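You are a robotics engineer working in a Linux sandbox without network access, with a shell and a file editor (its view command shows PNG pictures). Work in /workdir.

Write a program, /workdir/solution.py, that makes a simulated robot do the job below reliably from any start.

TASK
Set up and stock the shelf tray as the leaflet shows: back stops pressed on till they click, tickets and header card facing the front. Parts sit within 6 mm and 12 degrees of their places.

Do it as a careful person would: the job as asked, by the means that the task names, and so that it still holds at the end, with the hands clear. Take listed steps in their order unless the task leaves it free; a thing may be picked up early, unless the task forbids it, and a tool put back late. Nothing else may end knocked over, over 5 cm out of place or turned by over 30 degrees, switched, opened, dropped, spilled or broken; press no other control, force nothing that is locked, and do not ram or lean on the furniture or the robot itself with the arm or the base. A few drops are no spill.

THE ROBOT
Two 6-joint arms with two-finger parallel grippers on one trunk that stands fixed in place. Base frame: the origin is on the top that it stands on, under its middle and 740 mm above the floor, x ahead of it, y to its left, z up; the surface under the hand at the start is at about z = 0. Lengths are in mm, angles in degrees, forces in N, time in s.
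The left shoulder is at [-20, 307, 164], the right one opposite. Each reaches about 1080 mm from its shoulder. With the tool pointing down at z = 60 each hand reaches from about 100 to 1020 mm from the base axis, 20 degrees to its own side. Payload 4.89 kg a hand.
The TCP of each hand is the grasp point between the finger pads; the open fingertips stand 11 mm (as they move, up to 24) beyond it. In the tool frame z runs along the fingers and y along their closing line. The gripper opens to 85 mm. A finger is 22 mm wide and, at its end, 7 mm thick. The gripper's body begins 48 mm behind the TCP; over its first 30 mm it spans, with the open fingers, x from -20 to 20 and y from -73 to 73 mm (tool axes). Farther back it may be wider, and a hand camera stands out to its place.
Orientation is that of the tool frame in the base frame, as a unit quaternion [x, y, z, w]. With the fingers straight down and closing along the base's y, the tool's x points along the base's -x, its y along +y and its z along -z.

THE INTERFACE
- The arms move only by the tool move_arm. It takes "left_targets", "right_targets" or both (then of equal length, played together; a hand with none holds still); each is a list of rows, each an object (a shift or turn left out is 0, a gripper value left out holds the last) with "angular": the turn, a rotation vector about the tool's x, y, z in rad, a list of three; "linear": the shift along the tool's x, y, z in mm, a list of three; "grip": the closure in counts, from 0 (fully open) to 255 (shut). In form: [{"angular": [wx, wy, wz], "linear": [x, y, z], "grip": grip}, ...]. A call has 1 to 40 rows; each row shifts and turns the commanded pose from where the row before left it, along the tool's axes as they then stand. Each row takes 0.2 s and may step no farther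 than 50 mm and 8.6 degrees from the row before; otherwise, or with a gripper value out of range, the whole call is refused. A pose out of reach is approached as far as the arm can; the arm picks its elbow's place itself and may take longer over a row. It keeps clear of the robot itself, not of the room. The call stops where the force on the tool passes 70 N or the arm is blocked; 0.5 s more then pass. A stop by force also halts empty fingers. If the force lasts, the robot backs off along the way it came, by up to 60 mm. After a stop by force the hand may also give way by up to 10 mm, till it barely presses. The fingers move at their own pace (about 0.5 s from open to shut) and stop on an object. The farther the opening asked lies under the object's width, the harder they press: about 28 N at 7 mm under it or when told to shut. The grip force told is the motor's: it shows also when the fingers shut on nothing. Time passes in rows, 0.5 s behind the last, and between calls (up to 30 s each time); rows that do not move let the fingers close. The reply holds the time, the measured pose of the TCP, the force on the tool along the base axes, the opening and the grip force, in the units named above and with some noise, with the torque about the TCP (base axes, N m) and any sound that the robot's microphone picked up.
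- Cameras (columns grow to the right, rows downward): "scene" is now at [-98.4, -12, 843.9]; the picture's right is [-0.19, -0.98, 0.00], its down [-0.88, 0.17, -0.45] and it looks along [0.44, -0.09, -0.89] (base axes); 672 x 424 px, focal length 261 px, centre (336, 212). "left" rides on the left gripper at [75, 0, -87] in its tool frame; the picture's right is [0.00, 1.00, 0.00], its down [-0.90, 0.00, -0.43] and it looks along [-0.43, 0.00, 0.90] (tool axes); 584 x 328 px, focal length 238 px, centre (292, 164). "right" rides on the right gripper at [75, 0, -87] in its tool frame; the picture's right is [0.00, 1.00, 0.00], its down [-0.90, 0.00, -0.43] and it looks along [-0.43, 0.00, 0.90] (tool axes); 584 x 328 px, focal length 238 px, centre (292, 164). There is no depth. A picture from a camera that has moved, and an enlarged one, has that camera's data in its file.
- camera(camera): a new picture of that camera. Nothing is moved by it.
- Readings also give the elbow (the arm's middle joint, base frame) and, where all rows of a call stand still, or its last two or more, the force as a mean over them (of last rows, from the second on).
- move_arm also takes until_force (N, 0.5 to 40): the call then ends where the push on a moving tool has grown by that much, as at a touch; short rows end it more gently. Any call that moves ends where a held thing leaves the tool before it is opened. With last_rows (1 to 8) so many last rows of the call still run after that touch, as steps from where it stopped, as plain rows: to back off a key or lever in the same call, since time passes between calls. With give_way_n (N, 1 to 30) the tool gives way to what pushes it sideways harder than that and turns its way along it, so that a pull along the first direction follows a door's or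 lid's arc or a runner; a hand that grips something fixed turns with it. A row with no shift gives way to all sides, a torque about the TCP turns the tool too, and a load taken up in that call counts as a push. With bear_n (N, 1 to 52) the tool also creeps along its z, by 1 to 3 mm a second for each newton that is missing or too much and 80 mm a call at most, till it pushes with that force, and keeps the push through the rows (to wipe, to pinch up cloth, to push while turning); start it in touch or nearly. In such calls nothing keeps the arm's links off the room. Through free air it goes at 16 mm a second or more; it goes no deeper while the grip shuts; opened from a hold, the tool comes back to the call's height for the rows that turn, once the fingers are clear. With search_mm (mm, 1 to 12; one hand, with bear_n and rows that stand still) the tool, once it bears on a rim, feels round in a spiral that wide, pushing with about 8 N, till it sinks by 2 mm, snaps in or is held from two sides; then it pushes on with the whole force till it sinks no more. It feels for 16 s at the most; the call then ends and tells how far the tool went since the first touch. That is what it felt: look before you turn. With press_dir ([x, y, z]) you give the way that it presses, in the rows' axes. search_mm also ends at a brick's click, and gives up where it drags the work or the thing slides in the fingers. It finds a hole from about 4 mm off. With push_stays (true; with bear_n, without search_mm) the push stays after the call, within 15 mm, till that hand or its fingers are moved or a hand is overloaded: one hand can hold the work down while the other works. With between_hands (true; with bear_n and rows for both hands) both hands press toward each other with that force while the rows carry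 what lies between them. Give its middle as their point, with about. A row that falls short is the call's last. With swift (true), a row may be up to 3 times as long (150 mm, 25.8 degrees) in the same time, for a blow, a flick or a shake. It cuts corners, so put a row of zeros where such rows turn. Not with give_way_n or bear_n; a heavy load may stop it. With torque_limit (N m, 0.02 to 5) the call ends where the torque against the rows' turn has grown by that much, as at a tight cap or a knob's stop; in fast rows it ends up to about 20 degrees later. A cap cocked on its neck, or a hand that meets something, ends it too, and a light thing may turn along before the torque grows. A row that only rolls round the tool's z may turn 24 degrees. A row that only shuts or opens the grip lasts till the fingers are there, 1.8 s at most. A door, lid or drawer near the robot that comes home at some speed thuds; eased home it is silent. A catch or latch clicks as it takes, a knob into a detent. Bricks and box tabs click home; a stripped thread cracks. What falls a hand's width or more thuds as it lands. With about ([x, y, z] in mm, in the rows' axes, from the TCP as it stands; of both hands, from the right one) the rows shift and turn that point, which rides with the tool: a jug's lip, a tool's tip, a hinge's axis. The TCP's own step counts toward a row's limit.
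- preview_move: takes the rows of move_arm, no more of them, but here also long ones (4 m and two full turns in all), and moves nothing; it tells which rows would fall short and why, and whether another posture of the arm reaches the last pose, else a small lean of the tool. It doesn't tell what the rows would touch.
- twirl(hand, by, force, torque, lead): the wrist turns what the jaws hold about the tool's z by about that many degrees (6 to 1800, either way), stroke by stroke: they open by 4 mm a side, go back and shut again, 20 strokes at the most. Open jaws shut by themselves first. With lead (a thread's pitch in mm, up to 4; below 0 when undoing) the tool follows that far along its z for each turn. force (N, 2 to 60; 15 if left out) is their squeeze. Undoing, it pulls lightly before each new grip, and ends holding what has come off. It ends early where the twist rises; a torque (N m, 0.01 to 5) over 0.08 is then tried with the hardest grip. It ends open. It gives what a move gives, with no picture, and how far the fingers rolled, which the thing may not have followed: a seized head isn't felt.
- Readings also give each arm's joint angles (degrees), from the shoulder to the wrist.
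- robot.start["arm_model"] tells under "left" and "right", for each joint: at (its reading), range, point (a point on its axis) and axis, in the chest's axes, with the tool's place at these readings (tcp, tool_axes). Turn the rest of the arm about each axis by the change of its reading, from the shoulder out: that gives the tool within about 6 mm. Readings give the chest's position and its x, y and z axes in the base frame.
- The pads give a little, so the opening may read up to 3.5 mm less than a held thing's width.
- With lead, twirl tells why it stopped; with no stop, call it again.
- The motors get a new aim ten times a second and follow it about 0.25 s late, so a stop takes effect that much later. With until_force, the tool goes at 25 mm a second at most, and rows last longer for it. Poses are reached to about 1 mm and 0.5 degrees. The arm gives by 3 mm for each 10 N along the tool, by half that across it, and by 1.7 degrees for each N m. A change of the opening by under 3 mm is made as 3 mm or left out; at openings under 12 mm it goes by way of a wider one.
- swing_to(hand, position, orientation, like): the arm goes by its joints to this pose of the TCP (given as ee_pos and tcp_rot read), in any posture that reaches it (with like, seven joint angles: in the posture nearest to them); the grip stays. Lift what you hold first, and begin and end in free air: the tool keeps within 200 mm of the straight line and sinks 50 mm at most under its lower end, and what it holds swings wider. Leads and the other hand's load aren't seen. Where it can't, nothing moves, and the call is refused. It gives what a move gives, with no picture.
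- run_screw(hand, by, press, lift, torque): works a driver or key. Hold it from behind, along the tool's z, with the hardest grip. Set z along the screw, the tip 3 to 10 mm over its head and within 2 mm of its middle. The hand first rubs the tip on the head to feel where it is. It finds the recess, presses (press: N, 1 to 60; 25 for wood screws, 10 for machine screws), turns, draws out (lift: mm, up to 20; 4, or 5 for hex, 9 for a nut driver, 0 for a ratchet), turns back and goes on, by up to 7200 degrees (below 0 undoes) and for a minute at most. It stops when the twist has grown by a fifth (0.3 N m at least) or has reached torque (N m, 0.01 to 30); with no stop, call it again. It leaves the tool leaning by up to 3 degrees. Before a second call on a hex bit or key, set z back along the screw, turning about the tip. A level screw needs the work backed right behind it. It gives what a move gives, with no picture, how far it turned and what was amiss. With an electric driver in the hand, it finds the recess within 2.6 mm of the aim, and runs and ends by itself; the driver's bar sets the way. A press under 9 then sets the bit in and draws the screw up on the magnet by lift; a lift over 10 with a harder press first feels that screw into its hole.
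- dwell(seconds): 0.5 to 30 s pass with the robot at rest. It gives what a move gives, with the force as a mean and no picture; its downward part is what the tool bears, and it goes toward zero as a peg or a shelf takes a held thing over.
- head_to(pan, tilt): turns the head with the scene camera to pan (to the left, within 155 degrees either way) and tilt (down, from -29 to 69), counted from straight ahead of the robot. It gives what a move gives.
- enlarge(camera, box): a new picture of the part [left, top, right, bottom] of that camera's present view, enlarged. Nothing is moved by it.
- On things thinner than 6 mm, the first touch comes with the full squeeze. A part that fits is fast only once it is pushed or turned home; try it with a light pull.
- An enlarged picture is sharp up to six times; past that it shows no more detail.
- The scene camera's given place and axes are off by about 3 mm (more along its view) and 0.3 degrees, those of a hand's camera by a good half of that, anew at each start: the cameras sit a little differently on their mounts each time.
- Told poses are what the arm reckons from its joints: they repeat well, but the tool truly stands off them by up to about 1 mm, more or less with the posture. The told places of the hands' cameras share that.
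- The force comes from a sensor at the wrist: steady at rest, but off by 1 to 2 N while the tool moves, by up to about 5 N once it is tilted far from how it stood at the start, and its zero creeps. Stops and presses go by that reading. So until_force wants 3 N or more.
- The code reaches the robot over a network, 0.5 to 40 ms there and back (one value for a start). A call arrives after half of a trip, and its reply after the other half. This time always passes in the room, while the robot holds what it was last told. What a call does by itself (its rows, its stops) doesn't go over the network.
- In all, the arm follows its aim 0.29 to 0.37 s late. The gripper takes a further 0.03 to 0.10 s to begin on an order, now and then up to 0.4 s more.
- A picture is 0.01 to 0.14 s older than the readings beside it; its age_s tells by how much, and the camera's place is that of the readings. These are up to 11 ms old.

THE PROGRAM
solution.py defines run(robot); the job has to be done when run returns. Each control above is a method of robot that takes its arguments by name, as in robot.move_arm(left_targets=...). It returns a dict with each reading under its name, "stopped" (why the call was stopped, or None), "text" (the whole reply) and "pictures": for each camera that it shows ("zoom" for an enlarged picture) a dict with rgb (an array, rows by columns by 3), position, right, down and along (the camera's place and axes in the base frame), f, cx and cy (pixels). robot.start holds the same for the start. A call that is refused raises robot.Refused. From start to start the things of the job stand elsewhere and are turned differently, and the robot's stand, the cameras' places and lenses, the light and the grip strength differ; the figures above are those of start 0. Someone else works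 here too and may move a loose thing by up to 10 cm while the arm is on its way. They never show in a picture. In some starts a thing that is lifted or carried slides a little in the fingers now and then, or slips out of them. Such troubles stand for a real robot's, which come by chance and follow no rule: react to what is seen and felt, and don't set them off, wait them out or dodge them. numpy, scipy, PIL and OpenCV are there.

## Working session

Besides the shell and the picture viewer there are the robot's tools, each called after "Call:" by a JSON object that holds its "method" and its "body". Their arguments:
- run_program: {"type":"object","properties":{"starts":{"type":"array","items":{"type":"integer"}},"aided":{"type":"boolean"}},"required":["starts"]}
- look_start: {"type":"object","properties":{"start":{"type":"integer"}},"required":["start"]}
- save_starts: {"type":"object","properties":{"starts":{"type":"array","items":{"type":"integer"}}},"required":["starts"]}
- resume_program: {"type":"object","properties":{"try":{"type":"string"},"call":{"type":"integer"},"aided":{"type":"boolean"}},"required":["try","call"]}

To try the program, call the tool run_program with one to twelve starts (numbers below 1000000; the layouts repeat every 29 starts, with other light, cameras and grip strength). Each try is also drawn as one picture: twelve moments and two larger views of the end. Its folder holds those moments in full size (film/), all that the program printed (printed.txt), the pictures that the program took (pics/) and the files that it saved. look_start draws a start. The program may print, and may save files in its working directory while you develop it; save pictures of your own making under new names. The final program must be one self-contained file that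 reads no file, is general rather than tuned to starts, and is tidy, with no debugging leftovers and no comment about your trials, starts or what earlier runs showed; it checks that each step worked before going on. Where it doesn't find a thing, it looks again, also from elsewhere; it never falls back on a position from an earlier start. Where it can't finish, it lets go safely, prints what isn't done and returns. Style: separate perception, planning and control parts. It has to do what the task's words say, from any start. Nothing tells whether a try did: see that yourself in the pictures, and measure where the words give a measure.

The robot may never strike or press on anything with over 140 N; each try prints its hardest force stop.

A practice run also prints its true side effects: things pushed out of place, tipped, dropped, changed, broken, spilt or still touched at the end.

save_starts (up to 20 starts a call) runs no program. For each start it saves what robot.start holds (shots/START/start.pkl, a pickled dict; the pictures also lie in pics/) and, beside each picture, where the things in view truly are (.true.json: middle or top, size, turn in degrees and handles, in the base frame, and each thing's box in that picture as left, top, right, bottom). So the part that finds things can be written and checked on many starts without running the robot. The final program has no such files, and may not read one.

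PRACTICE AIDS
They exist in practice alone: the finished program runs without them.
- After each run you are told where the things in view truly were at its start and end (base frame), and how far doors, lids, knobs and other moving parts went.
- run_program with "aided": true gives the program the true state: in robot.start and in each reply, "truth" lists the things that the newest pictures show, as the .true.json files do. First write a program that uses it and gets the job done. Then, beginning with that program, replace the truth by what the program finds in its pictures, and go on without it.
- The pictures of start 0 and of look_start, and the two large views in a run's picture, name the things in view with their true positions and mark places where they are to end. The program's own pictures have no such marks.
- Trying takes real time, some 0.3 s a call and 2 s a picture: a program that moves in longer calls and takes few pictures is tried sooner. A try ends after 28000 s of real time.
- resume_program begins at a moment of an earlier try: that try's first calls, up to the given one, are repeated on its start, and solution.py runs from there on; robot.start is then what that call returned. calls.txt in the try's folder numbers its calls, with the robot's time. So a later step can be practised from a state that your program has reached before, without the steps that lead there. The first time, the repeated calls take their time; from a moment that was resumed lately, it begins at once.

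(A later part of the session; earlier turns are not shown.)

View /tmp/t.png

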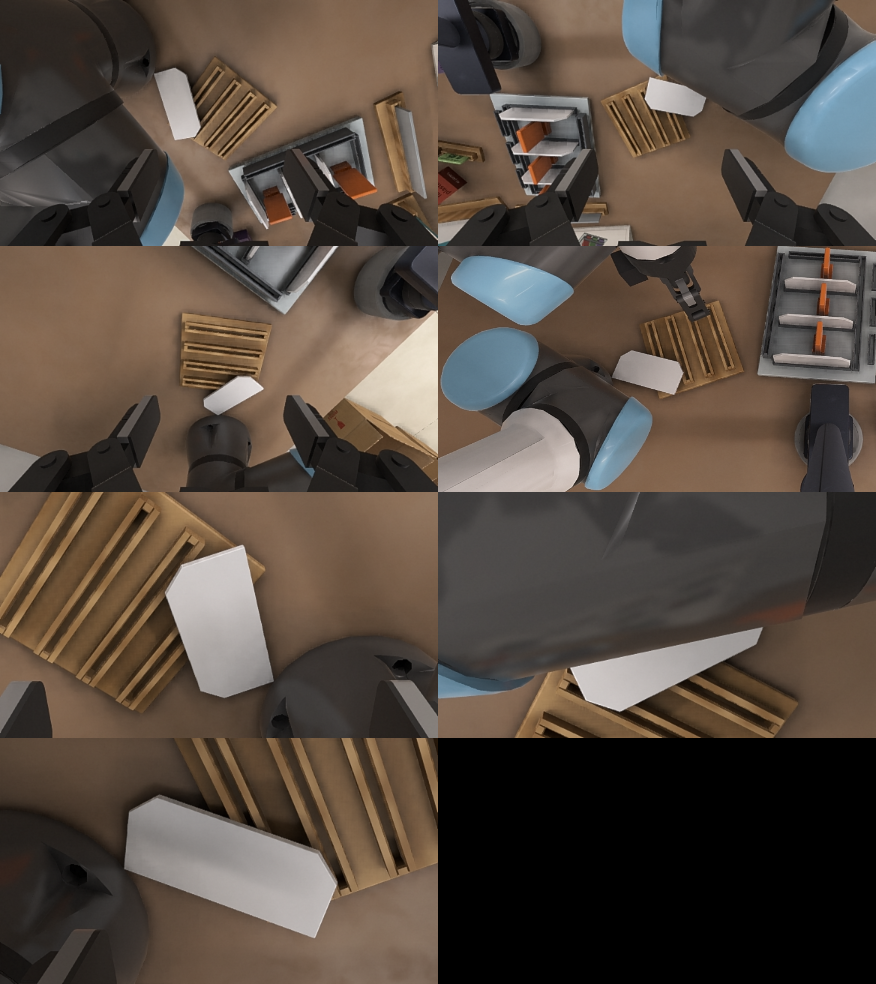

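```bash
cd /workdir/dev; wc -l src/*; cat src/h_job.py
```

```text
   178 src/a_geometry.py
   120 src/b_kit.py
    99 src/b_world.py
   148 src/c_body.py
   342 src/d_look.py
   159 src/e_fit.py
    82 src/e_stock.py
   158 src/e_track.py
   135 src/f_grasp.py
   387 src/f_plan.py
   172 src/g_control.py
   417 src/h_job.py
  2397 total


# =====================================================================================
# THE JOB
# =====================================================================================

def side_view(part, degrees, back):
    """The point, height, turns and field for a look at a part in this direction, aimed so far in front of it."""
    point = part.position - apply(turn(Z, degrees), back * X)
    return point, 110 + 2 * part.position[2], [degrees], part.boxes.grown(18).corners()


class Rig:
    """The arms and cameras in the room: gets about and keeps the world up to date."""

    def __init__(self, robot):
        readings = dict(robot.start)
        self.arms = {side: Arm(robot, side, readings) for side in SIDES}
        self.cameras = Cameras(robot, self.arms)
        self.world, self.barred = None, []
        self.sightings = {}     # the plate's pose as each hand sees it

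    def planner(self):
        return Planner(self.world, {side: arm.posture for side, arm in self.arms.items()}, self.barred)

    def follow(self, arm, legs, gap=None):
        """Goes along a route; an end that the arm doesn't get to is not tried again."""
        hold = arm.hold
        try:
            arm.follow(legs, gap)
        except Setback:
            if legs and arm.hold is hold:
                self.barred.append((arm.side, legs[-1][-1]))
            raise

    def travel(self, side, tool, rests=None, gap=None):
        """Brings a hand to a pose, and first the other arm to one of the rests, or to any that leaves room."""
        arm, idle, planner = self.arms[side], self.arms[other(side)], self.planner()
        goal = Posture.reaching(side, tool)
        rests = (rests or planner.rests_beside([goal], arm.hand) or [idle.posture]) if goal else []
        for rest in sorted(rests, key=lambda rest: abs(rest.joints[0] - idle.posture.joints[0])):
            there = np.abs(rest.joints - idle.posture.joints).max() < 3
            aside = [] if there else planner.route(idle.posture, rest, idle.hand, arm.posture, arm.hand)
            legs = None if aside is None else planner.route(arm.posture, goal, arm.hand, rest, idle.hand)
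            if legs is not None:
                self.follow(idle, aside)
                self.follow(arm, legs, gap)
                return
        self.barred.append((side, tool))
        raise Setback(f"there is no way for the {side} arm")

    def look_from(self, side, point, height, turns, around=None):
        """Pictures of a point by a hand's camera, with the hand turned in these ways as far as it can be."""
        arm, planner, views = self.arms[side], self.planner(), []
        postures = filter(None, (planner.outlook(side, point, height, degrees) for degrees in turns))
        now = arm.posture.joints[5]
        for posture in sorted(postures, key=lambda posture: -posture.joints[5] * now):
            with contextlib.suppress(Setback):
                self.travel(side, posture.tool, gap=None if arm.hold else OPEN)
                views.append(self.cameras.take(side, around))
        return views

    def look_at(self, point, height, turns, around=None):
        """The same by the nearer free hand, and by the other one if that gets less than half of the pictures."""
        views = []
        for side in sorted(SIDES, key=lambda side: (bool(self.arms[side].hold), np.linalg.norm(base_of(side) - point))):
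            if 2 * len(views) < len(turns):
                views += self.look_from(side, point, height, turns, around)
        return views

    def scene_views(self):
        tiles = [Boxes.spanning((x - 220, x + 220, y - 250, y + 250, 0, 0)) for x in (150, 550) for y in (-450, 0, 450)]
        return [self.cameras.take("scene")] + [self.cameras.take("scene", tile.corners()) for tile in tiles]

    def survey(self):
        """Looks from on high without panning a shoulder, then from nearer by, and finds all things."""
        views = []
        for side, arm in self.arms.items():
            arm.move_by(80 * Z)
            for roll in sorted((-120, 0, 120), key=lambda roll: -roll * arm.posture.joints[5]):
                arm.follow([[p.tool for p in swing(arm.posture, upright(side, arm.posture.joints[0], roll))]])
                views.append(self.cameras.take(side))
        views = self.scene_views() + views
        self.world = World(table_spans(views))
        take_stock(views, self.world)
        for side in SIDES:
            outward = 1 if side == "left" else -1
            middle = self.world.table[1].mean()
            for x, y, turns in ((430, 120, (0,)), (400, 400, (0,)), (180, 300, (180,))):
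                views += self.look_from(side, (x, middle + outward * y), 400, turns)
        self.world = World(table_spans(views))
        take_stock(views, self.world)
        self.hunt(views)

    def hunt(self, views):
        """Looks from ever new places for what is missing on the table."""
        (near, _), (right, left) = self.world.table
        places = [(x, y, 0) for y in np.linspace(right + 250, left - 250, 4) for x in (near + 180, 500)]
        for place, degrees in zip(places + places, itertools.cycle((90, 270, 180))):
            if all(thing.kind is STOCK_BOX for thing in self.world.missing):
                return
            views += self.look_at(place, 300, [degrees])
            take_stock(views, self.world)

    def calibrate(self, side):
        """Learns how a hand's camera sits, from pictures of the plate with the hand turned."""
        plate = self.world.plate
        views = self.look_from(side, plate.position, 230, (0, 180)) + self.look_from(side, plate.position, 130, (90, 270))
        result = calibrate(views, plate.pose, self.world.obstacles(plate))
        if result:
            self.cameras.lenses[side].error, self.sightings[side] = result
            self.world.move(plate, self.sightings[side])

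    def measure(self, views, thing, reach):
        """Brings a thing's pose up to date; tells whether the views bear it out."""
        fit = refine(views, self.world, thing, reach)
        if fit.support > 0.3:
            self.world.move(thing, fit.pose)
        return fit.support > 0.3

    def measure_round(self, views, part, distance):
        """Measures what stands on the table round a part, and looks for what has gone from there."""
        for thing in self.world.things:
            if (thing is not part and not thing.carrier and thing.kind is not LEAFLET
                    and thing.boxes.distance(part.position[None])[0] < distance and not self.measure(views, thing, 6)):
                seen = presence(views, self.world, thing)
                if seen.share < 0 and seen.looks > 0.3:
                    self.world.lose(thing)

    def look_round(self, point):
        """Pictures of the table round a point, from all sides."""
        area = Boxes.spanning(centred(450, 450, 0)).at(shift(*point[:2]))
        return self.look_at(point, 220, (0, 120, 240)), self.cameras.take("scene", area.corners())

    def find_again(self, thing):
        """Looks for a thing round the place where it last was, then all over the table."""
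        world = self.world
        world.lose(thing)
        near, far = self.look_round(thing.position)
        if thing.kind in PARTS:
            self.measure_round(near, thing, 160)
            self.pin_down(near + [far], thing)
        take_stock(near + [far], world)
        self.hunt(near + [far])

    def pin_down(self, views, part):
        """Looks closely at the places where a lost part may be."""
        for pose in likely_poses(views, self.world, part)[:3]:
            close = self.look_at(pose[:3, 3], 170, (60, 180, 300), part.kind.shape.boxes.grown(20).at(pose).corners())
            spot, support = fit_fallen(close, self.world, part, pose)
            if support > 0.35:
                stayed = spot.slot and spot.slot is part.slot
                vars(part).update(vars(spot), found=True, doubtful=part.doubtful if stayed else part.kind in PRINTS)
                return
        part.carrier, part.slot, part.doubtful = None, None, part.kind in PRINTS

    def read_print(self, part):
        """Looks at a part from one side after the other, till its print tells which way round it is."""
        facing, views, votes = heading(part.pose), [], 0
        for turned, back in ((90, 90), (-90, 90), (90, 0), (-90, 0), (45, 60), (-135, 60)):
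            new = self.look_at(*side_view(part, facing + turned, back))
            if new and self.measure(views + new, part, 7):
                views += new
                votes = orient_by_print(views, self.world, part)
            if votes >= (2 if part.kind.has_front else 1):
                break
        if not views:
            self.find_again(part)
        part.doubtful = not views or not votes and part.kind.has_front and not part.slot


# Where a part is tried in its slot, along and across, from where that seems to be.
TRIALS = sorted(itertools.product(both_signs((0, 1.8, 3.6, 5.4)), both_signs((0, 1.8, 3.6))),
                key=lambda offset: np.hypot(offset[0], 1.4 * offset[1]))[:21] + [(0, 0)]


class Job(Rig):
    """Carries the parts to their places, step by step."""

    def face_views(self, side, part):
        """A picture of a long upright part from one of its sides; from above, its ends don't show well."""
        for turned in (90, -90) if part.kind.is_long and part.pose[2, 2] > 0.9 else ():
            views = self.look_from(side, *side_view(part, heading(part.pose) + turned, 90))
            if views:
                return views
        return []

    def size_up(self, carry, earlier):
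        """From over the part, measures it and its neighbours, and sees that the hand can still come down."""
        part, pick, world = carry.part, carry.pick, self.world
        self.measure_round([self.cameras.take(pick.side)], part, 110)
        views = [self.cameras.take(pick.side, part.boxes.grown(18).corners())]
        seen = (part.found and refine(views, world, part, 7).support > 0.3 and self.measure(earlier + views, part, 7)
                and presence(views, world, part))
        if not seen or seen.share < 0.2 and seen.looks > 0.05:
            self.retry(pick, part if part.found else part.carrier)
            raise Setback(f"the {part.name} wasn't where it had been")
        if not self.planner().approach(pick.side, part, pick.grasp):
            raise Setback(f"there is no room for the fingers at the {part.name}")

    def retry(self, reach, thing):
        """Finds a thing again after a failure; if it was where it was thought to be, that reach is at fault."""
        before = thing.position
        self.find_again(thing)
        if np.linalg.norm(thing.position - before) < 3:
            self.barred.append((reach.side, reach.tool))

    def pick(self, carry):
        arm, part, grasp, way = self.arms[carry.pick.side], carry.part, carry.pick.grasp, carry.pick.way
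        views = self.face_views(arm.side, part)
        self.travel(arm.side, along(way, 90) @ carry.pick.tool, carry.pick.rests, grasp.opening)
        self.size_up(carry, views)
        try:
            self.grip(arm, part, grasp, way)
        except Setback:
            arm.set_gap(grasp.opening)
            arm.move_by(60 * way, 8)
            self.retry(carry.pick, part)
            raise
        arm.move_by(30 * way_out(arm.aim), 8)

    def grip(self, arm, part, grasp, way):
        """Feels its way down to a part and shuts the fingers. For a low grasp, it first feels for the ground."""
        tool = part.pose @ grasp.tool
        growth = (fingertip(grasp.width) - fingertip(grasp.opening)) * -(tool[:3, 2] @ way)
        if arm.feel(along(way, growth + 8 if grasp.low else 0) @ tool, way, 6):
            raise Setback(f"the fingers met something beside the {part.name}")
        if grasp.low:
            touched = arm.feel(along(way, -growth - 3) @ tool, way, 4, 1.5)
            arm.go(along(way, growth + 0.6) @ arm.aim if touched else tool)
        arm.take_hold(part, grasp)

    def hand_over(self, carry):
        giver, taker, part, grasp = self.arms[carry.pick.side], self.arms[carry.put.side], carry.part, carry.put.grasp
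        self.travel(giver.side, carry.meeting @ inverse(giver.hold.pose))
        tool = part.pose @ grasp.tool
        self.travel(taker.side, tool @ shift(z=-120), [giver.posture], grasp.opening)
        try:
            if taker.feel(tool, -tool[:3, 2], 6):
                raise Setback(f"the fingers met something beside the {part.name}")
            taker.take_hold(part, grasp)
        except Setback:
            self.barred.append((taker.side, tool))
            taker.set_gap(grasp.opening)
            taker.go(tool @ shift(z=-120))
            raise
        giver.let_go()
        giver.go(giver.aim @ shift(z=-120))

    def touch(self, arm, pose, above, force):
        """Lowers the held part to a pose from this far above it; tells how far short of it it ends."""
        tool = pose @ inverse(arm.hold.pose)
        height = (arm.aim - tool)[2, 3]
        if height < above + 3:
            arm.move_by((above + 4 - height) * Z, 8)
        if not arm.feel(shift(z=above) @ tool, Z, 6):
            arm.aim = arm.tool
            arm.feel(shift(z=-3 - 0.3 * force) @ tool, Z, force, 1.2)
        return (arm.tool - tool)[2, 3]

    def feel_slide(self, arm, spot, most):
        """Sets the part on its slot's rim. That tells how far it has slid in the fingers, and levels a long one."""
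        force = 18 if arm.hold.part.kind.is_long else 5
        slid = self.touch(arm, spot.pose @ shift(0, -4.5, spot.slot.rim), most + 2, force)
        arm.hold.pose = arm.hold.pose @ shift(z=-max(slid, 0))

    def lower(self, arm, spot):
        """Feels the held part down onto its spot, firmly enough for a slot's lead-in to guide it."""
        part, rim = arm.hold.part, spot.slot.rim if spot.slot else 0
        near, force = (2.5 if part.kind.is_long else 4, 10) if rim else (9 if spot.carrier else 25, 5)
        short = self.touch(arm, spot.pose, rim + 12, force)
        for count, offset in enumerate(TRIALS):
            if short < near:
                return
            if rim and (count in (0, 9) or short < rim - 4):
                self.feel_slide(arm, spot, short)
            short = self.touch(arm, spot.pose @ shift(*offset), max(rim, short) + 3, force)
        # Without a rim, a part that ends a little short wherever it is tried has slid in the fingers.
        if short >= (near if rim else max(near, 15)):
            part.doubtful = True
            arm.move_by(60 * Z, 10)
            raise Setback(f"the {part.name} didn't go into its place")

    def press(self, arm):
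        """Pushes straight down on a back stop; tells whether it has clicked."""
        if not arm.clicked:
            arm.feel(shift(z=-14) @ arm.aim, Z, 36, 1.0)
            arm.play([arm.aim])
        return arm.clicked

    def press_on_top(self, arm, part):
        """The same with the shut fingertips."""
        top = shift(*apply(part.pose, part.kind.height / 2 * Z)) @ turn(Z, heading(arm.aim) + 90) @ DOWN
        self.travel(arm.side, shift(z=fingertip(0) + 25) @ top, gap=0)
        arm.feel(shift(z=fingertip(0) - 4) @ top, Z, 5, 1.5)
        self.press(arm)
        arm.move_by(80 * Z, 15)

    def take_aim(self, carry):
        """From over a slot, measures where it is. A hand's load hides much, so its earlier sighting counts for more."""
        side, spot, carrier = carry.put.side, carry.spot, carry.spot.carrier
        seat, sighting = inverse(carrier.pose) @ spot.pose, self.sightings.get(side, frame())
        if not self.measure([self.cameras.take(side)], carrier, 5):
            self.retry(carry.put, carrier)
            raise Setback(f"the {carrier.name} wasn't where it had been")
        if max(difference(sighting, carrier.pose)) < 3.5:
            self.world.move(carrier, between(sighting, carrier.pose, 0.3))
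        spot.pose = carrier.pose @ seat

    def put(self, carry):
        arm, part, spot = self.arms[carry.put.side], carry.part, carry.spot
        over = shift(z=TRAVEL_HEIGHT + 2 - arm.hand.at(carry.put.tool).corners()[..., 2].min())
        self.travel(arm.side, over @ carry.put.tool, carry.put.rests)
        if spot.carrier:
            self.take_aim(carry)
        arm.clicked = False
        self.lower(arm, spot)
        snaps = part.kind is STOP and spot.carrier
        if snaps:
            self.press(arm)
        arm.let_go()
        vars(part).update(vars(spot), found=True, doubtful=part.doubtful or part.kind.has_front)
        arm.move_by(80 * Z, 15)
        if snaps and not arm.clicked:
            self.press_on_top(arm, part)
        if snaps and not arm.clicked:
            part.carrier, part.slot, part.found = None, None, False
            raise Setback(f"the {part.name} didn't click")

    def carry_out(self, carry):
        if not carry.part.hold:
            self.pick(carry)
        if carry.meeting is not None:
            self.hand_over(carry)
        self.put(carry)

    def inspect(self, slots):
        """Looks at the parts in these slots with each hand, from front and back; tells whether all is well."""
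        world, plate, views = self.world, self.world.plate, []
        for side, turns in zip(SIDES, ((50, 230), (130, 310))):
            own = self.look_from(side, plate.position, 200, heading(plate.pose) + np.array(turns))
            if self.measure(own, plate, 4):
                self.sightings[side] = plate.pose
            views += own
        shown = registered(views, world)
        if views and not shown:
            self.find_again(plate)
            return False
        for part in [part for part in world.riders(plate) if part.slot in slots]:
            fit = fit_seated(shown, world, part)
            if fit.count > 40 and fit.support < 0.26:
                self.find_again(part)
            elif fit.count > 40:
                part.pose = fit.pose
        return not world.open_slots(slots)

    def prepare(self, kind):
        """Finds what is lost, calibrates what can be by now, and looks at the parts of this kind that are in doubt."""
        for thing in self.world.missing:
            if not thing.found and thing.position.any() and thing.kind is not STOCK_BOX:
                self.find_again(thing)
        for side in SIDES:
            if self.world.plate.found and not self.cameras.lenses[side].error.any() and not self.arms[side].hold:
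                self.calibrate(side)
        for part in self.world.things:
            if part.kind is kind and part.doubtful and kind in PRINTS:
                self.read_print(part)
            elif part.kind is kind:
                part.doubtful = False

    def do_step(self, slots):
        """Fills the slots of one step of the leaflet; tells whether that has worked."""
        for _ in range(8 + 4 * len(slots)):
            try:
                self.prepare(slots[0].kind)
                empty = self.world.open_slots(slots)
                if not empty:
                    # A back stop's click has told that it is home.
                    if slots[0].kind is STOP or self.inspect(slots):
                        return True
                    continue
                carry = self.world.plate.found and self.planner().next_carry(empty)
                if carry:
                    self.carry_out(carry)
                elif self.barred:
                    self.barred.clear()
                else:
                    break
            except Setback as setback:
                print(f"Setback: {setback}.")
        return False

    def let_go_safely(self):
        for arm in self.arms.values():
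            with contextlib.suppress(Setback):
                carry = arm.hold and self.planner().set_down(arm.hold.part)
                if carry:
                    self.put(carry)
            with contextlib.suppress(Setback):
                if arm.hold:
                    arm.feel(shift(z=-arm.aim[2, 3]) @ arm.aim, Z, 5)
                    arm.let_go()
                    arm.move_by(100 * Z)

    def run(self):
        self.survey()
        steps = [list(slots) for _, slots in itertools.groupby(PLATE.slots, lambda slot: slot.kind)]
        unsecured = [slot for slot in PLATE.slots if slot.kind in (CARTON, TICKET, HEADER)]
        if all(self.do_step(slots) for slots in steps) and not self.inspect(unsecured):
            all(self.do_step(slots) for slots in steps if self.world.open_slots(slots))
        self.let_go_safely()
        undone = [Thing(slot.kind, slot.colour).name for slot in self.world.open_slots(PLATE.slots)]
        print("Not in place: " + ", ".join(undone) if undone else "The tray is set up and stocked.")


def run(robot):
    Job(robot).run()
```

```bash
cd /workdir/dev; cat src/f_plan.py
```

```text
def own_slack(posture, hand):
    """By how much an arm with its load keeps clear of itself and the trunk; below zero it doesn't."""
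    links, root, hand = posture.links, posture.hull[posture.ROOT], hand.at(posture.tool)
    return min(root.clearance(links[posture.WRIST]) - 8, root.clearance(hand) - 7, links[posture.FOREARM].clearance(hand) - 15,
               TRUNK.clearance(hand) - 18, TRUNK.clearance(posture.hull) - 11)


def slack(posture, hand, obstacles, margin):
    """The same, also for the room."""
    if posture is None:
        return -99.0
    return min(hand.at(posture.tool).clearance(obstacles, max(margin, 0) + 30) - margin,
               posture.hull[posture.BEYOND].clearance(obstacles) - 8, own_slack(posture, hand))


def slack_between(posture, hand, neighbour, far_hand=OPEN_HAND):
    """The same for the other arm."""
    hand, far_hand = hand.at(posture.tool), far_hand.at(neighbour.tool)
    return min(neighbour.hull.clearance(posture.hull), neighbour.hull.clearance(hand),
               posture.hull.clearance(far_hand), hand.clearance(far_hand, 60) - 7) - 18


def upright(side, pan, roll=0):
    """The posture in which an arm waits."""
    return Posture(side, (pan, 0, 30, 30, 90, roll))


def swing(a, b):
    """The postures from one to another, with all joints moving together."""
    count = int(np.ceil(np.abs(a.joints - b.joints) @ SWEEPS / 2)) + 1
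    return [Posture(a.side, joints) for joints in np.linspace(a.joints, b.joints, count + 1)]


@dataclass
class Reach:
    """A hand on a part, with a clear way to it, and the other arm's rests that leave that way clear."""
    side: str
    grasp: Grasp
    tool: np.ndarray
    rests: list
    cost: float
    way: np.ndarray = None          # the direction that the hand comes from


@dataclass
class Carry:
    part: Thing
    spot: Spot
    pick: Reach
    put: Reach
    cost: float
    meeting: np.ndarray = None      # the part's pose as it goes from one hand to the other


@contextlib.contextmanager
def supposed(part, spot):
    """For planning ahead, takes a part as set down at a spot."""
    before = dict(vars(part))
    vars(part).update(vars(spot), found=True, doubtful=False, hold=None)
    yield
    vars(part).update(before)


def cheapest(carries):
    return min(filter(None, carries), key=lambda carry: carry.cost, default=None)


def suits(grasp, spot):
    """Whether a part can be set down there from above in this grasp."""
    tool = spot.pose @ grasp.tool
    return tool[2, 2] < -0.42 and abs(tool[2, 1]) < 0.15 and (grasp.final or not spot.slot or spot.carrier.kind is not PLATE)


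class Planner:
    """Chooses hands, grasps and ways, for the world and the arms as they now stand."""

    def __init__(self, world, postures, barred=()):
        self.world, self.postures, self.barred = world, postures, barred
        self.random = np.random.default_rng(0)
        self.pans = {side: self.pan_span(postures[side]) for side in SIDES}
        self.rests = {side: self.rest_postures(side) for side in SIDES}

    def obstacles(self, *without):
        return Boxes.joined([self.world.room(), self.world.obstacles(*without)])

    def pan_span(self, posture):
        """How far an arm can pan before its shoulder meets something."""
        obstacles, now = self.world.obstacles(), posture.joints[0]

        def room(pan):
            return upright(posture.side, pan).hull[Posture.SHOULDER].clearance(obstacles)

        least = min(3.0, room(now) - 0.01)
        return [list(itertools.takewhile(lambda pan: room(pan) >= least, np.arange(now, 170 * way, way)))[-1]
                for way in (-1, 1)]

    def rest_postures(self, side):
        low, high = self.pans[side]
        pans = sorted(set(np.clip((-135, -90, -62, -45, 0, 40, 80), low, high).round()))
        postures, obstacles = [upright(side, pan) for pan in pans], self.obstacles()
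        return [posture for posture in postures if slack(posture, OPEN_HAND, obstacles, 30) > 5]

    def rests_beside(self, postures, hand):
        """The other arm's rests that leave room for these postures."""
        return [rest for rest in self.rests[other(postures[0].side)]
                if all(slack_between(posture, hand, rest) >= 0 for posture in postures)]

    def reaching(self, side, tool):
        """The posture for a pose that the arm can get to, or None."""
        posture, (low, high) = Posture.reaching(side, tool), self.pans[side]
        barred = any(side == failed and max(difference(tool, pose)) < 25 for failed, pose in self.barred)
        return posture if posture and low - 1 <= posture.joints[0] <= high + 1 and not barred else None

    def outlook(self, side, point, height, degrees):
        """A pose, with the tool at this height and turned about so far, from which the hand's camera sees a point."""
        obstacles, sight = self.obstacles(), CAMERA_MOUNT[:3, 2]
        aimed = CAMERA_MOUNT[:3, 3] + sight * (height - CAMERA_MOUNT[2, 3]) / sight[2]
        steps = itertools.product(both_signs((0, 1, 2, 3)), both_signs((0, 1, 2, 3)), both_signs((0, 1, 2)), (0, 1, 2))
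        for x, y, turns, up in sorted(steps, key=np.linalg.norm):
            tool = (shift(point[0] + x * height / 6, point[1] + y * height / 6, up * 40)
                    @ turn(Z, degrees + 20 * turns) @ DOWN @ shift(*-aimed))
            posture = self.reaching(side, tool)
            if slack(posture, OPEN_HAND, obstacles, TRAVEL_MARGIN + 5) >= 0 and self.rests_beside([posture], OPEN_HAND):
                return posture
        return None

    def reach(self, side, part, pose, grasp, gap, slanting=False):
        """How a hand with this opening comes down to the part at this pose, steeply or along its fingers, or None."""
        tool, obstacles = pose @ grasp.tool, self.obstacles(part)
        way = -tool[:3, 2] if slanting else way_out(tool)
        steps = [along(way, out) for out in (0, 104, 20, 45, 70)] + [shift(z=up) for up in (20, 40) if slanting]
        postures = [self.reaching(side, step @ tool) for step in steps]
        if None in postures:
            return None
        load = Boxes.joined([gripper(gap), part.kind.shape.boxes.at(inverse(grasp.tool))])
        least = min(slack(postures[0], gripper(grasp.width), obstacles, GRASP_MARGIN), *(own_slack(p, load) for p in postures[:2]))
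        obstacles = Boxes.joined([obstacles, part.kind.shape.boxes.at(pose)])
        for posture in postures:
            least = least if least < 0 else min(least, slack(posture, gripper(gap), obstacles, GRASP_MARGIN))
        rests = least >= 0 and self.rests_beside(postures[:2], load)
        if not rests:
            return None
        distance = np.linalg.norm(tool[:2, 3] - base_of(side)[:2])
        return Reach(side, grasp, tool, rests, 4 / (1 + least) + max(0, distance - 750) / 80 + 3 * slanting
                     + (postures[0].joints[5] / 170) ** 4 + 2 * (1 - len(rests) / len(self.rests[other(side)])), way)

    def approach(self, side, part, grasp):
        """How an empty hand gets to a grasp on a part, or None."""
        reach = functools.partial(self.reach, side, part, part.pose, grasp, grasp.opening)
        may_slant = not grasp.low and (part.pose @ grasp.tool)[2, 2] > -0.8 and way_out(part.pose @ grasp.tool)[2] > 0.98
        return reach() or (reach(slanting=True) if may_slant else None)

    def picks(self, part):
        """The grasps on a part where it is, and a function that tells the reaches for one of them."""
        pose, hold = part.pose, part.hold
        if hold:
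            return [hold.grasp], lambda grasp: [Reach(hold.side, grasp, pose @ grasp.tool, [], 0)]

        @functools.lru_cache(maxsize=None)
        def reaches(grasp):
            return list(filter(None, (self.approach(side, part, grasp) for side in SIDES)))

        return grasps_on(part), reaches

    def vacant(self, part, spot):
        """Whether no stray part lies in the way down to a spot."""
        strays = Boxes.joined(thing.boxes for thing in self.world.things
                              if thing.kind in PARTS and thing is not part and not self.world.in_place(thing))
        return all(part.kind.shape.boxes.at(shift(z=up) @ spot.pose).clearance(strays) > 0 for up in (0, part.kind.height))

    def puts(self, part, side, grasp, spots):
        for spot in spots:
            put = suits(grasp, spot) and self.vacant(part, spot) and self.reach(side, part, spot.pose, grasp, grasp.release)
            if put:
                # A ticket is set in with the camera over the tray's front, where no carton hides the plate.
                put.cost += 2 * (spot.carrier is self.world.plate and part.kind is TICKET and grasp.tool[1, 0] > 0)
                yield spot, put

    def direct(self, part, picks, spots):
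        """The cheapest carry in one hand."""
        (grasps, reaches), carries = picks, []
        for grasp in [grasp for grasp in grasps if suits(grasp, spots[0])]:
            if any(grasp.cost > carry.cost - 1 for carry in carries) or len(carries) > 7:
                break
            carries += [Carry(part, spot, pick, put, grasp.cost + pick.cost + put.cost
                              + difference(part.pose, spot.pose)[1] / 180)
                        for pick in reaches(grasp) for spot, put in self.puts(part, pick.side, grasp, spots)]
        return cheapest(carries)

    def handed_over(self, part, picks, spots):
        """The cheapest carry in which one hand takes the part from the other."""
        grasps, reaches = picks
        starts = list(itertools.islice(itertools.chain.from_iterable(map(reaches, grasps)), 80))
        ends = [end for grasp in top_grasps(part.kind) if starts and grasp.final and grasp.opening > grasp.width + 10
                for side in SIDES for end in self.puts(part, side, grasp, spots)]
        carries = [Carry(part, spot, pick, put, 10 + pick.grasp.cost + pick.cost + put.grasp.cost + put.cost)
                   for pick in starts for spot, put in ends if put.side != pick.side]
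        apart = (carry for carry in sorted(carries, key=lambda carry: carry.cost) if share(carry.pick.grasp, carry.put.grasp))
        for carry in itertools.islice(apart, 25):
            carry.meeting = self.meeting(carry)
            if carry.meeting is not None:
                return carry
        return None

    def meeting(self, carry):
        """A pose in mid-air at which both hands can hold the part, or None."""
        reaches = carry.pick, carry.put
        left, right = (reach.grasp.tool for reach in sorted(reaches, key=lambda reach: reach.side))
        apart = unit(right[:3, 2] - left[:3, 2])
        ahead = unit(np.cross(left[:3, 2] + right[:3, 2] + 0.01 * left[:3, 0], apart))
        level, obstacles = inverse(frame(np.column_stack([ahead, apart, np.cross(ahead, apart)]))), self.obstacles(carry.part)
        for pitch, yaw, y, x in itertools.product((0, 30, 60), (0, 25, -25), (0, 150, -150, 300, -300), (380, 280, 480)):
            pose = shift(x, y, 300) @ turn(Z, yaw) @ turn(Y, -pitch) @ level
            postures = [[self.reaching(reach.side, pose @ reach.grasp.tool @ shift(z=-back)) for back in (0, 60, 120)]
                        for reach in reaches]
            if (all(slack(posture, loaded(carry.part, reach.grasp), obstacles, 30) >= 0
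                    for reach, way in zip(reaches, postures) for posture in way)
                    and postures[0][0].hull.clearance(postures[1][0].hull) > 25
                    and all(self.rests_beside(way[::2], OPEN_HAND) for way in postures)):
                return pose
        return None

    def free_points(self, part):
        """Open points on the table, the roomiest near the part first; most of them within reach of both hands."""
        (near, _), (right, left) = self.world.table
        size = part.kind.shape.size.max()
        points = table_grid(((near + 150, 600), (right + 150, left - 150)), 30, 10).reshape(-1, 3)
        room = np.minimum(self.world.obstacles(part).distance(points), 110 + size / 4)
        nearer, farther = np.sort([np.linalg.norm((points - base_of(side))[:, :2], axis=1) for side in SIDES], 0)
        worth = room - 0.15 * np.linalg.norm(points - part.position, axis=1) + 0.6 * np.minimum(nearer, 380)
        chosen = []
        for i in np.argsort(-worth):
            if (room[i] > 16 + size / 2 and nearer[i] > 250 and (len(chosen) < 3 or farther[i] < 820)
                    and all(np.linalg.norm(points[i, :2] - point) > 80 for point in chosen)):
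                chosen.append(points[i, :2])
        return chosen[:9]

    def way_stations(self, part, standing):
        """Groups of like spots where the part can stand, or lie, till it is taken anew."""
        if standing and part.kind not in (STOP, CARTON):
            return [[Spot(holder.pose @ slot.floor @ shift(z=part.kind.height / 2) @ turn(Z, flip), holder, slot)]
                    for holder in self.world.things if holder.kind in HOLDERS for slot in holder.kind.slots
                    if slot.takes(part.kind) and self.world.sitting_in(slot) in (None, part) for flip in (0, 180)]
        rests = part.kind.rests[:1] if standing else [max(lying_ways(part.kind), key=lambda rest: rest[2, :3] @ part.pose[2, :3])]
        return [[Spot(shift(*point) @ turn(Z, degrees + flip) @ rest) for flip in ((0, 180) if standing else (0,))]
                for point in self.free_points(part) for degrees in range(0, 180 if standing else 360, 60) for rest in rests]

    def next_carry(self, slots):
        """The cheapest carry towards one of these slots, by as few way stations as can be."""
        parts = [part for part in self.world.kit if part.hold] or self.world.loose_parts
        pairs = [(part, slot) for slot in (slots if len(slots[0].kind.colours) > 1 else slots[:1])
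                 for part in parts if (part.kind, part.colour) == (slot.kind, slot.colour)]
        direct = {pair: self.plan(*pair, 0) for pair in pairs}
        roundabout = filter(None, (self.plan(*pair) for pair in pairs if not direct[pair]))
        if slots[0].kind is CARTON:
            # A carton in the tray may stand in a shoulder's way, so those that change hands are fetched first.
            carry = next(roundabout, None) or cheapest(direct.values())
        else:
            carry = cheapest(direct.values()) or next(roundabout, None)
        carry = carry or self.make_room(pairs)
        if carry:
            carry.put.rests = self.open_rests(carry)
        return carry

    def make_room(self, pairs):
        """A carry that takes aside a part which keeps a hand or a shoulder from one of these parts and slots."""
        wanted = [part for part, _ in pairs]
        for part in self.world.loose_parts:
            if part not in wanted and not part.carrier and not any(other_part.hold for other_part in wanted):
                with supposed(part, Spot(shift(z=-1000))):
                    later = Planner(self.world, self.postures, self.barred)
                    helps = any(later.plan(*pair, 1) for pair in pairs)
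                carry = helps and self.set_down(part)
                if carry:
                    return carry
        return None

    def open_rests(self, carry):
        """Those rests of the idle arm from which it still gets to the most parts after this carry."""
        with supposed(carry.part, carry.spot):
            busy, obstacles = Posture.reaching(carry.put.side, carry.put.tool), self.world.obstacles()
            rests = [rest for rest in carry.put.rests if rest.hull[Posture.SHOULDER].clearance(obstacles) > 2]
            spans = [tuple(np.round(self.pan_span(rest), -1)) for rest in rests]
            if len(set(spans)) < 2:
                return rests or carry.put.rests
            counts = {}
            for span, rest in dict(zip(spans, rests)).items():
                later = Planner(self.world, {busy.side: busy, rest.side: rest})
                counts[span] = sum(any(map(reaches, grasps)) for grasps, reaches in map(later.picks, self.world.loose_parts))
        return [rest for rest, span in zip(rests, spans) if counts[span] == max(counts.values())]

    def plan(self, part, slot, stops=2):
        """The next carry towards a slot of the plate, by at most so many way stations."""
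        plate, picks = self.world.plate, self.picks(part)
        spots = [Spot(seat, plate, slot) for seat in self.world.seats(slot)]
        carry = not part.doubtful and self.direct(part, picks, spots)
        if carry or not stops:
            return carry or None
        return (self.detour(part, slot, self.direct, picks, True, 0)
                or not part.doubtful and self.handed_over(part, picks, spots)
                or self.detour(part, slot, self.handed_over, picks, True, 0)
                or stops > 1 and self.detour(part, slot, self.direct, picks, False, 1) or None)

    def detour(self, part, slot, means, picks, standing, stops):
        """The best carry to a way station from which the part can go on."""
        options = []
        for spots in self.way_stations(part, standing):
            first = means(part, picks, spots)
            if first:
                with supposed(part, first.spot):
                    second = self.plan(part, slot, stops)
                if second:
                    first.cost += second.cost
                    options.append(first)
            if len(options) >= 3:
                break
        return cheapest(options)

    def set_down(self, part):
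        """A carry of a part to any spot where it stays."""
        picks, stations = self.picks(part), self.way_stations(part, True) + self.way_stations(part, False)
        return next(filter(None, (self.direct(part, picks, spots) for spots in stations)), None)

    def route(self, start, goal, hand, neighbour, far_hand, *without):
        """Legs of tool poses from one posture to another, or None."""
        obstacles, corners = self.obstacles(*without), hand.corners().reshape(-1, 3)
        low, high = self.pans[start.side]

        def room(posture, margin=TRAVEL_MARGIN):
            own = slack(posture, hand, obstacles, margin)
            return own if posture is None else min(own, slack_between(posture, hand, neighbour, far_hand))

        def in_the_open(posture):
            return (posture is not None and low - 2 <= posture.joints[0] <= high + 2
                    and apply(posture.tool, corners)[:, 2].min() >= TRAVEL_HEIGHT and room(posture) >= -4)

        def clear(postures):
            return all(in_the_open(postures[i]) for i in self.random.permutation(len(postures)))

        def rises(end):
            """Ways up from an end that come out into the open: straight, or else bent towards the shoulder or from it."""
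            way, margin = [end], min(hand.at(end.tool).clearance(obstacles), 0)
            least = min(room(end, margin), 0) - 3
            inward = unit((base_of(end.side) - end.tool[:3, 3]) * (1, 1, 0))
            while way[-1] and (len(way) == 1 or way[-1].tool[2, 3] < 520):
                if in_the_open(way[-1]):
                    yield list(way)
                    margin, least = TRAVEL_MARGIN, -4
                up, *bent = (Posture.reaching(end.side, along(step, 20) @ way[-1].tool)
                             for step in (Z, 0.5 * Z + inward, 0.5 * Z - inward))
                way.append(up if room(up, margin) >= least else next((one for one in bent if room(one) >= -4), None))

        def legs(*ways):
            return [[posture.tool for posture in way] for way in ways if len(way) > 1]

        def branch(tree, via):
            """Joins a posture to the nearest end in a tree of ways; gives the ways that lead to it, or None."""
            end, ways = min(tree, key=lambda node: np.abs(node[0].joints - via.joints) @ SWEEPS + 25 * len(node[1]))
            if not clear(swing(end, via)):
                return None
            tree.append((via, ways + [swing(end, via)]))
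            return tree[-1][1]

        ups, downs = list(rises(start)), list(rises(goal))
        if not ups or not downs:
            return None
        pairs = [[min(ways, key=lambda way: abs(way[-1].tool[2, 3] - height)) for ways in (ups, downs)]
                 for height in range(90, 541, 25)]
        for up, down in pairs:
            across = swing(up[-1], down[-1])
            if clear(across):
                return legs(up, across, down[::-1])
        trees = [[(way[-1], [way]) for way in ways] for ways in zip(*pairs)]
        for _ in range(400):
            up, down = pairs[self.random.integers(len(pairs))]
            joints = up[-1].joints + (down[-1].joints - up[-1].joints) * self.random.uniform(-0.1, 1.1, 6)
            joints[:3] += self.random.normal(0, 22, 3)
            joints[3:5] = joints[1] + joints[2], 90
            via = Posture.reaching(start.side, Posture(start.side, joints).tool)
            if not in_the_open(via):
                continue
            out, back = (branch(tree, via) for tree in trees)
            if out and back:
                return legs(*out, *(way[::-1] for way in back[::-1]))
        return None
```

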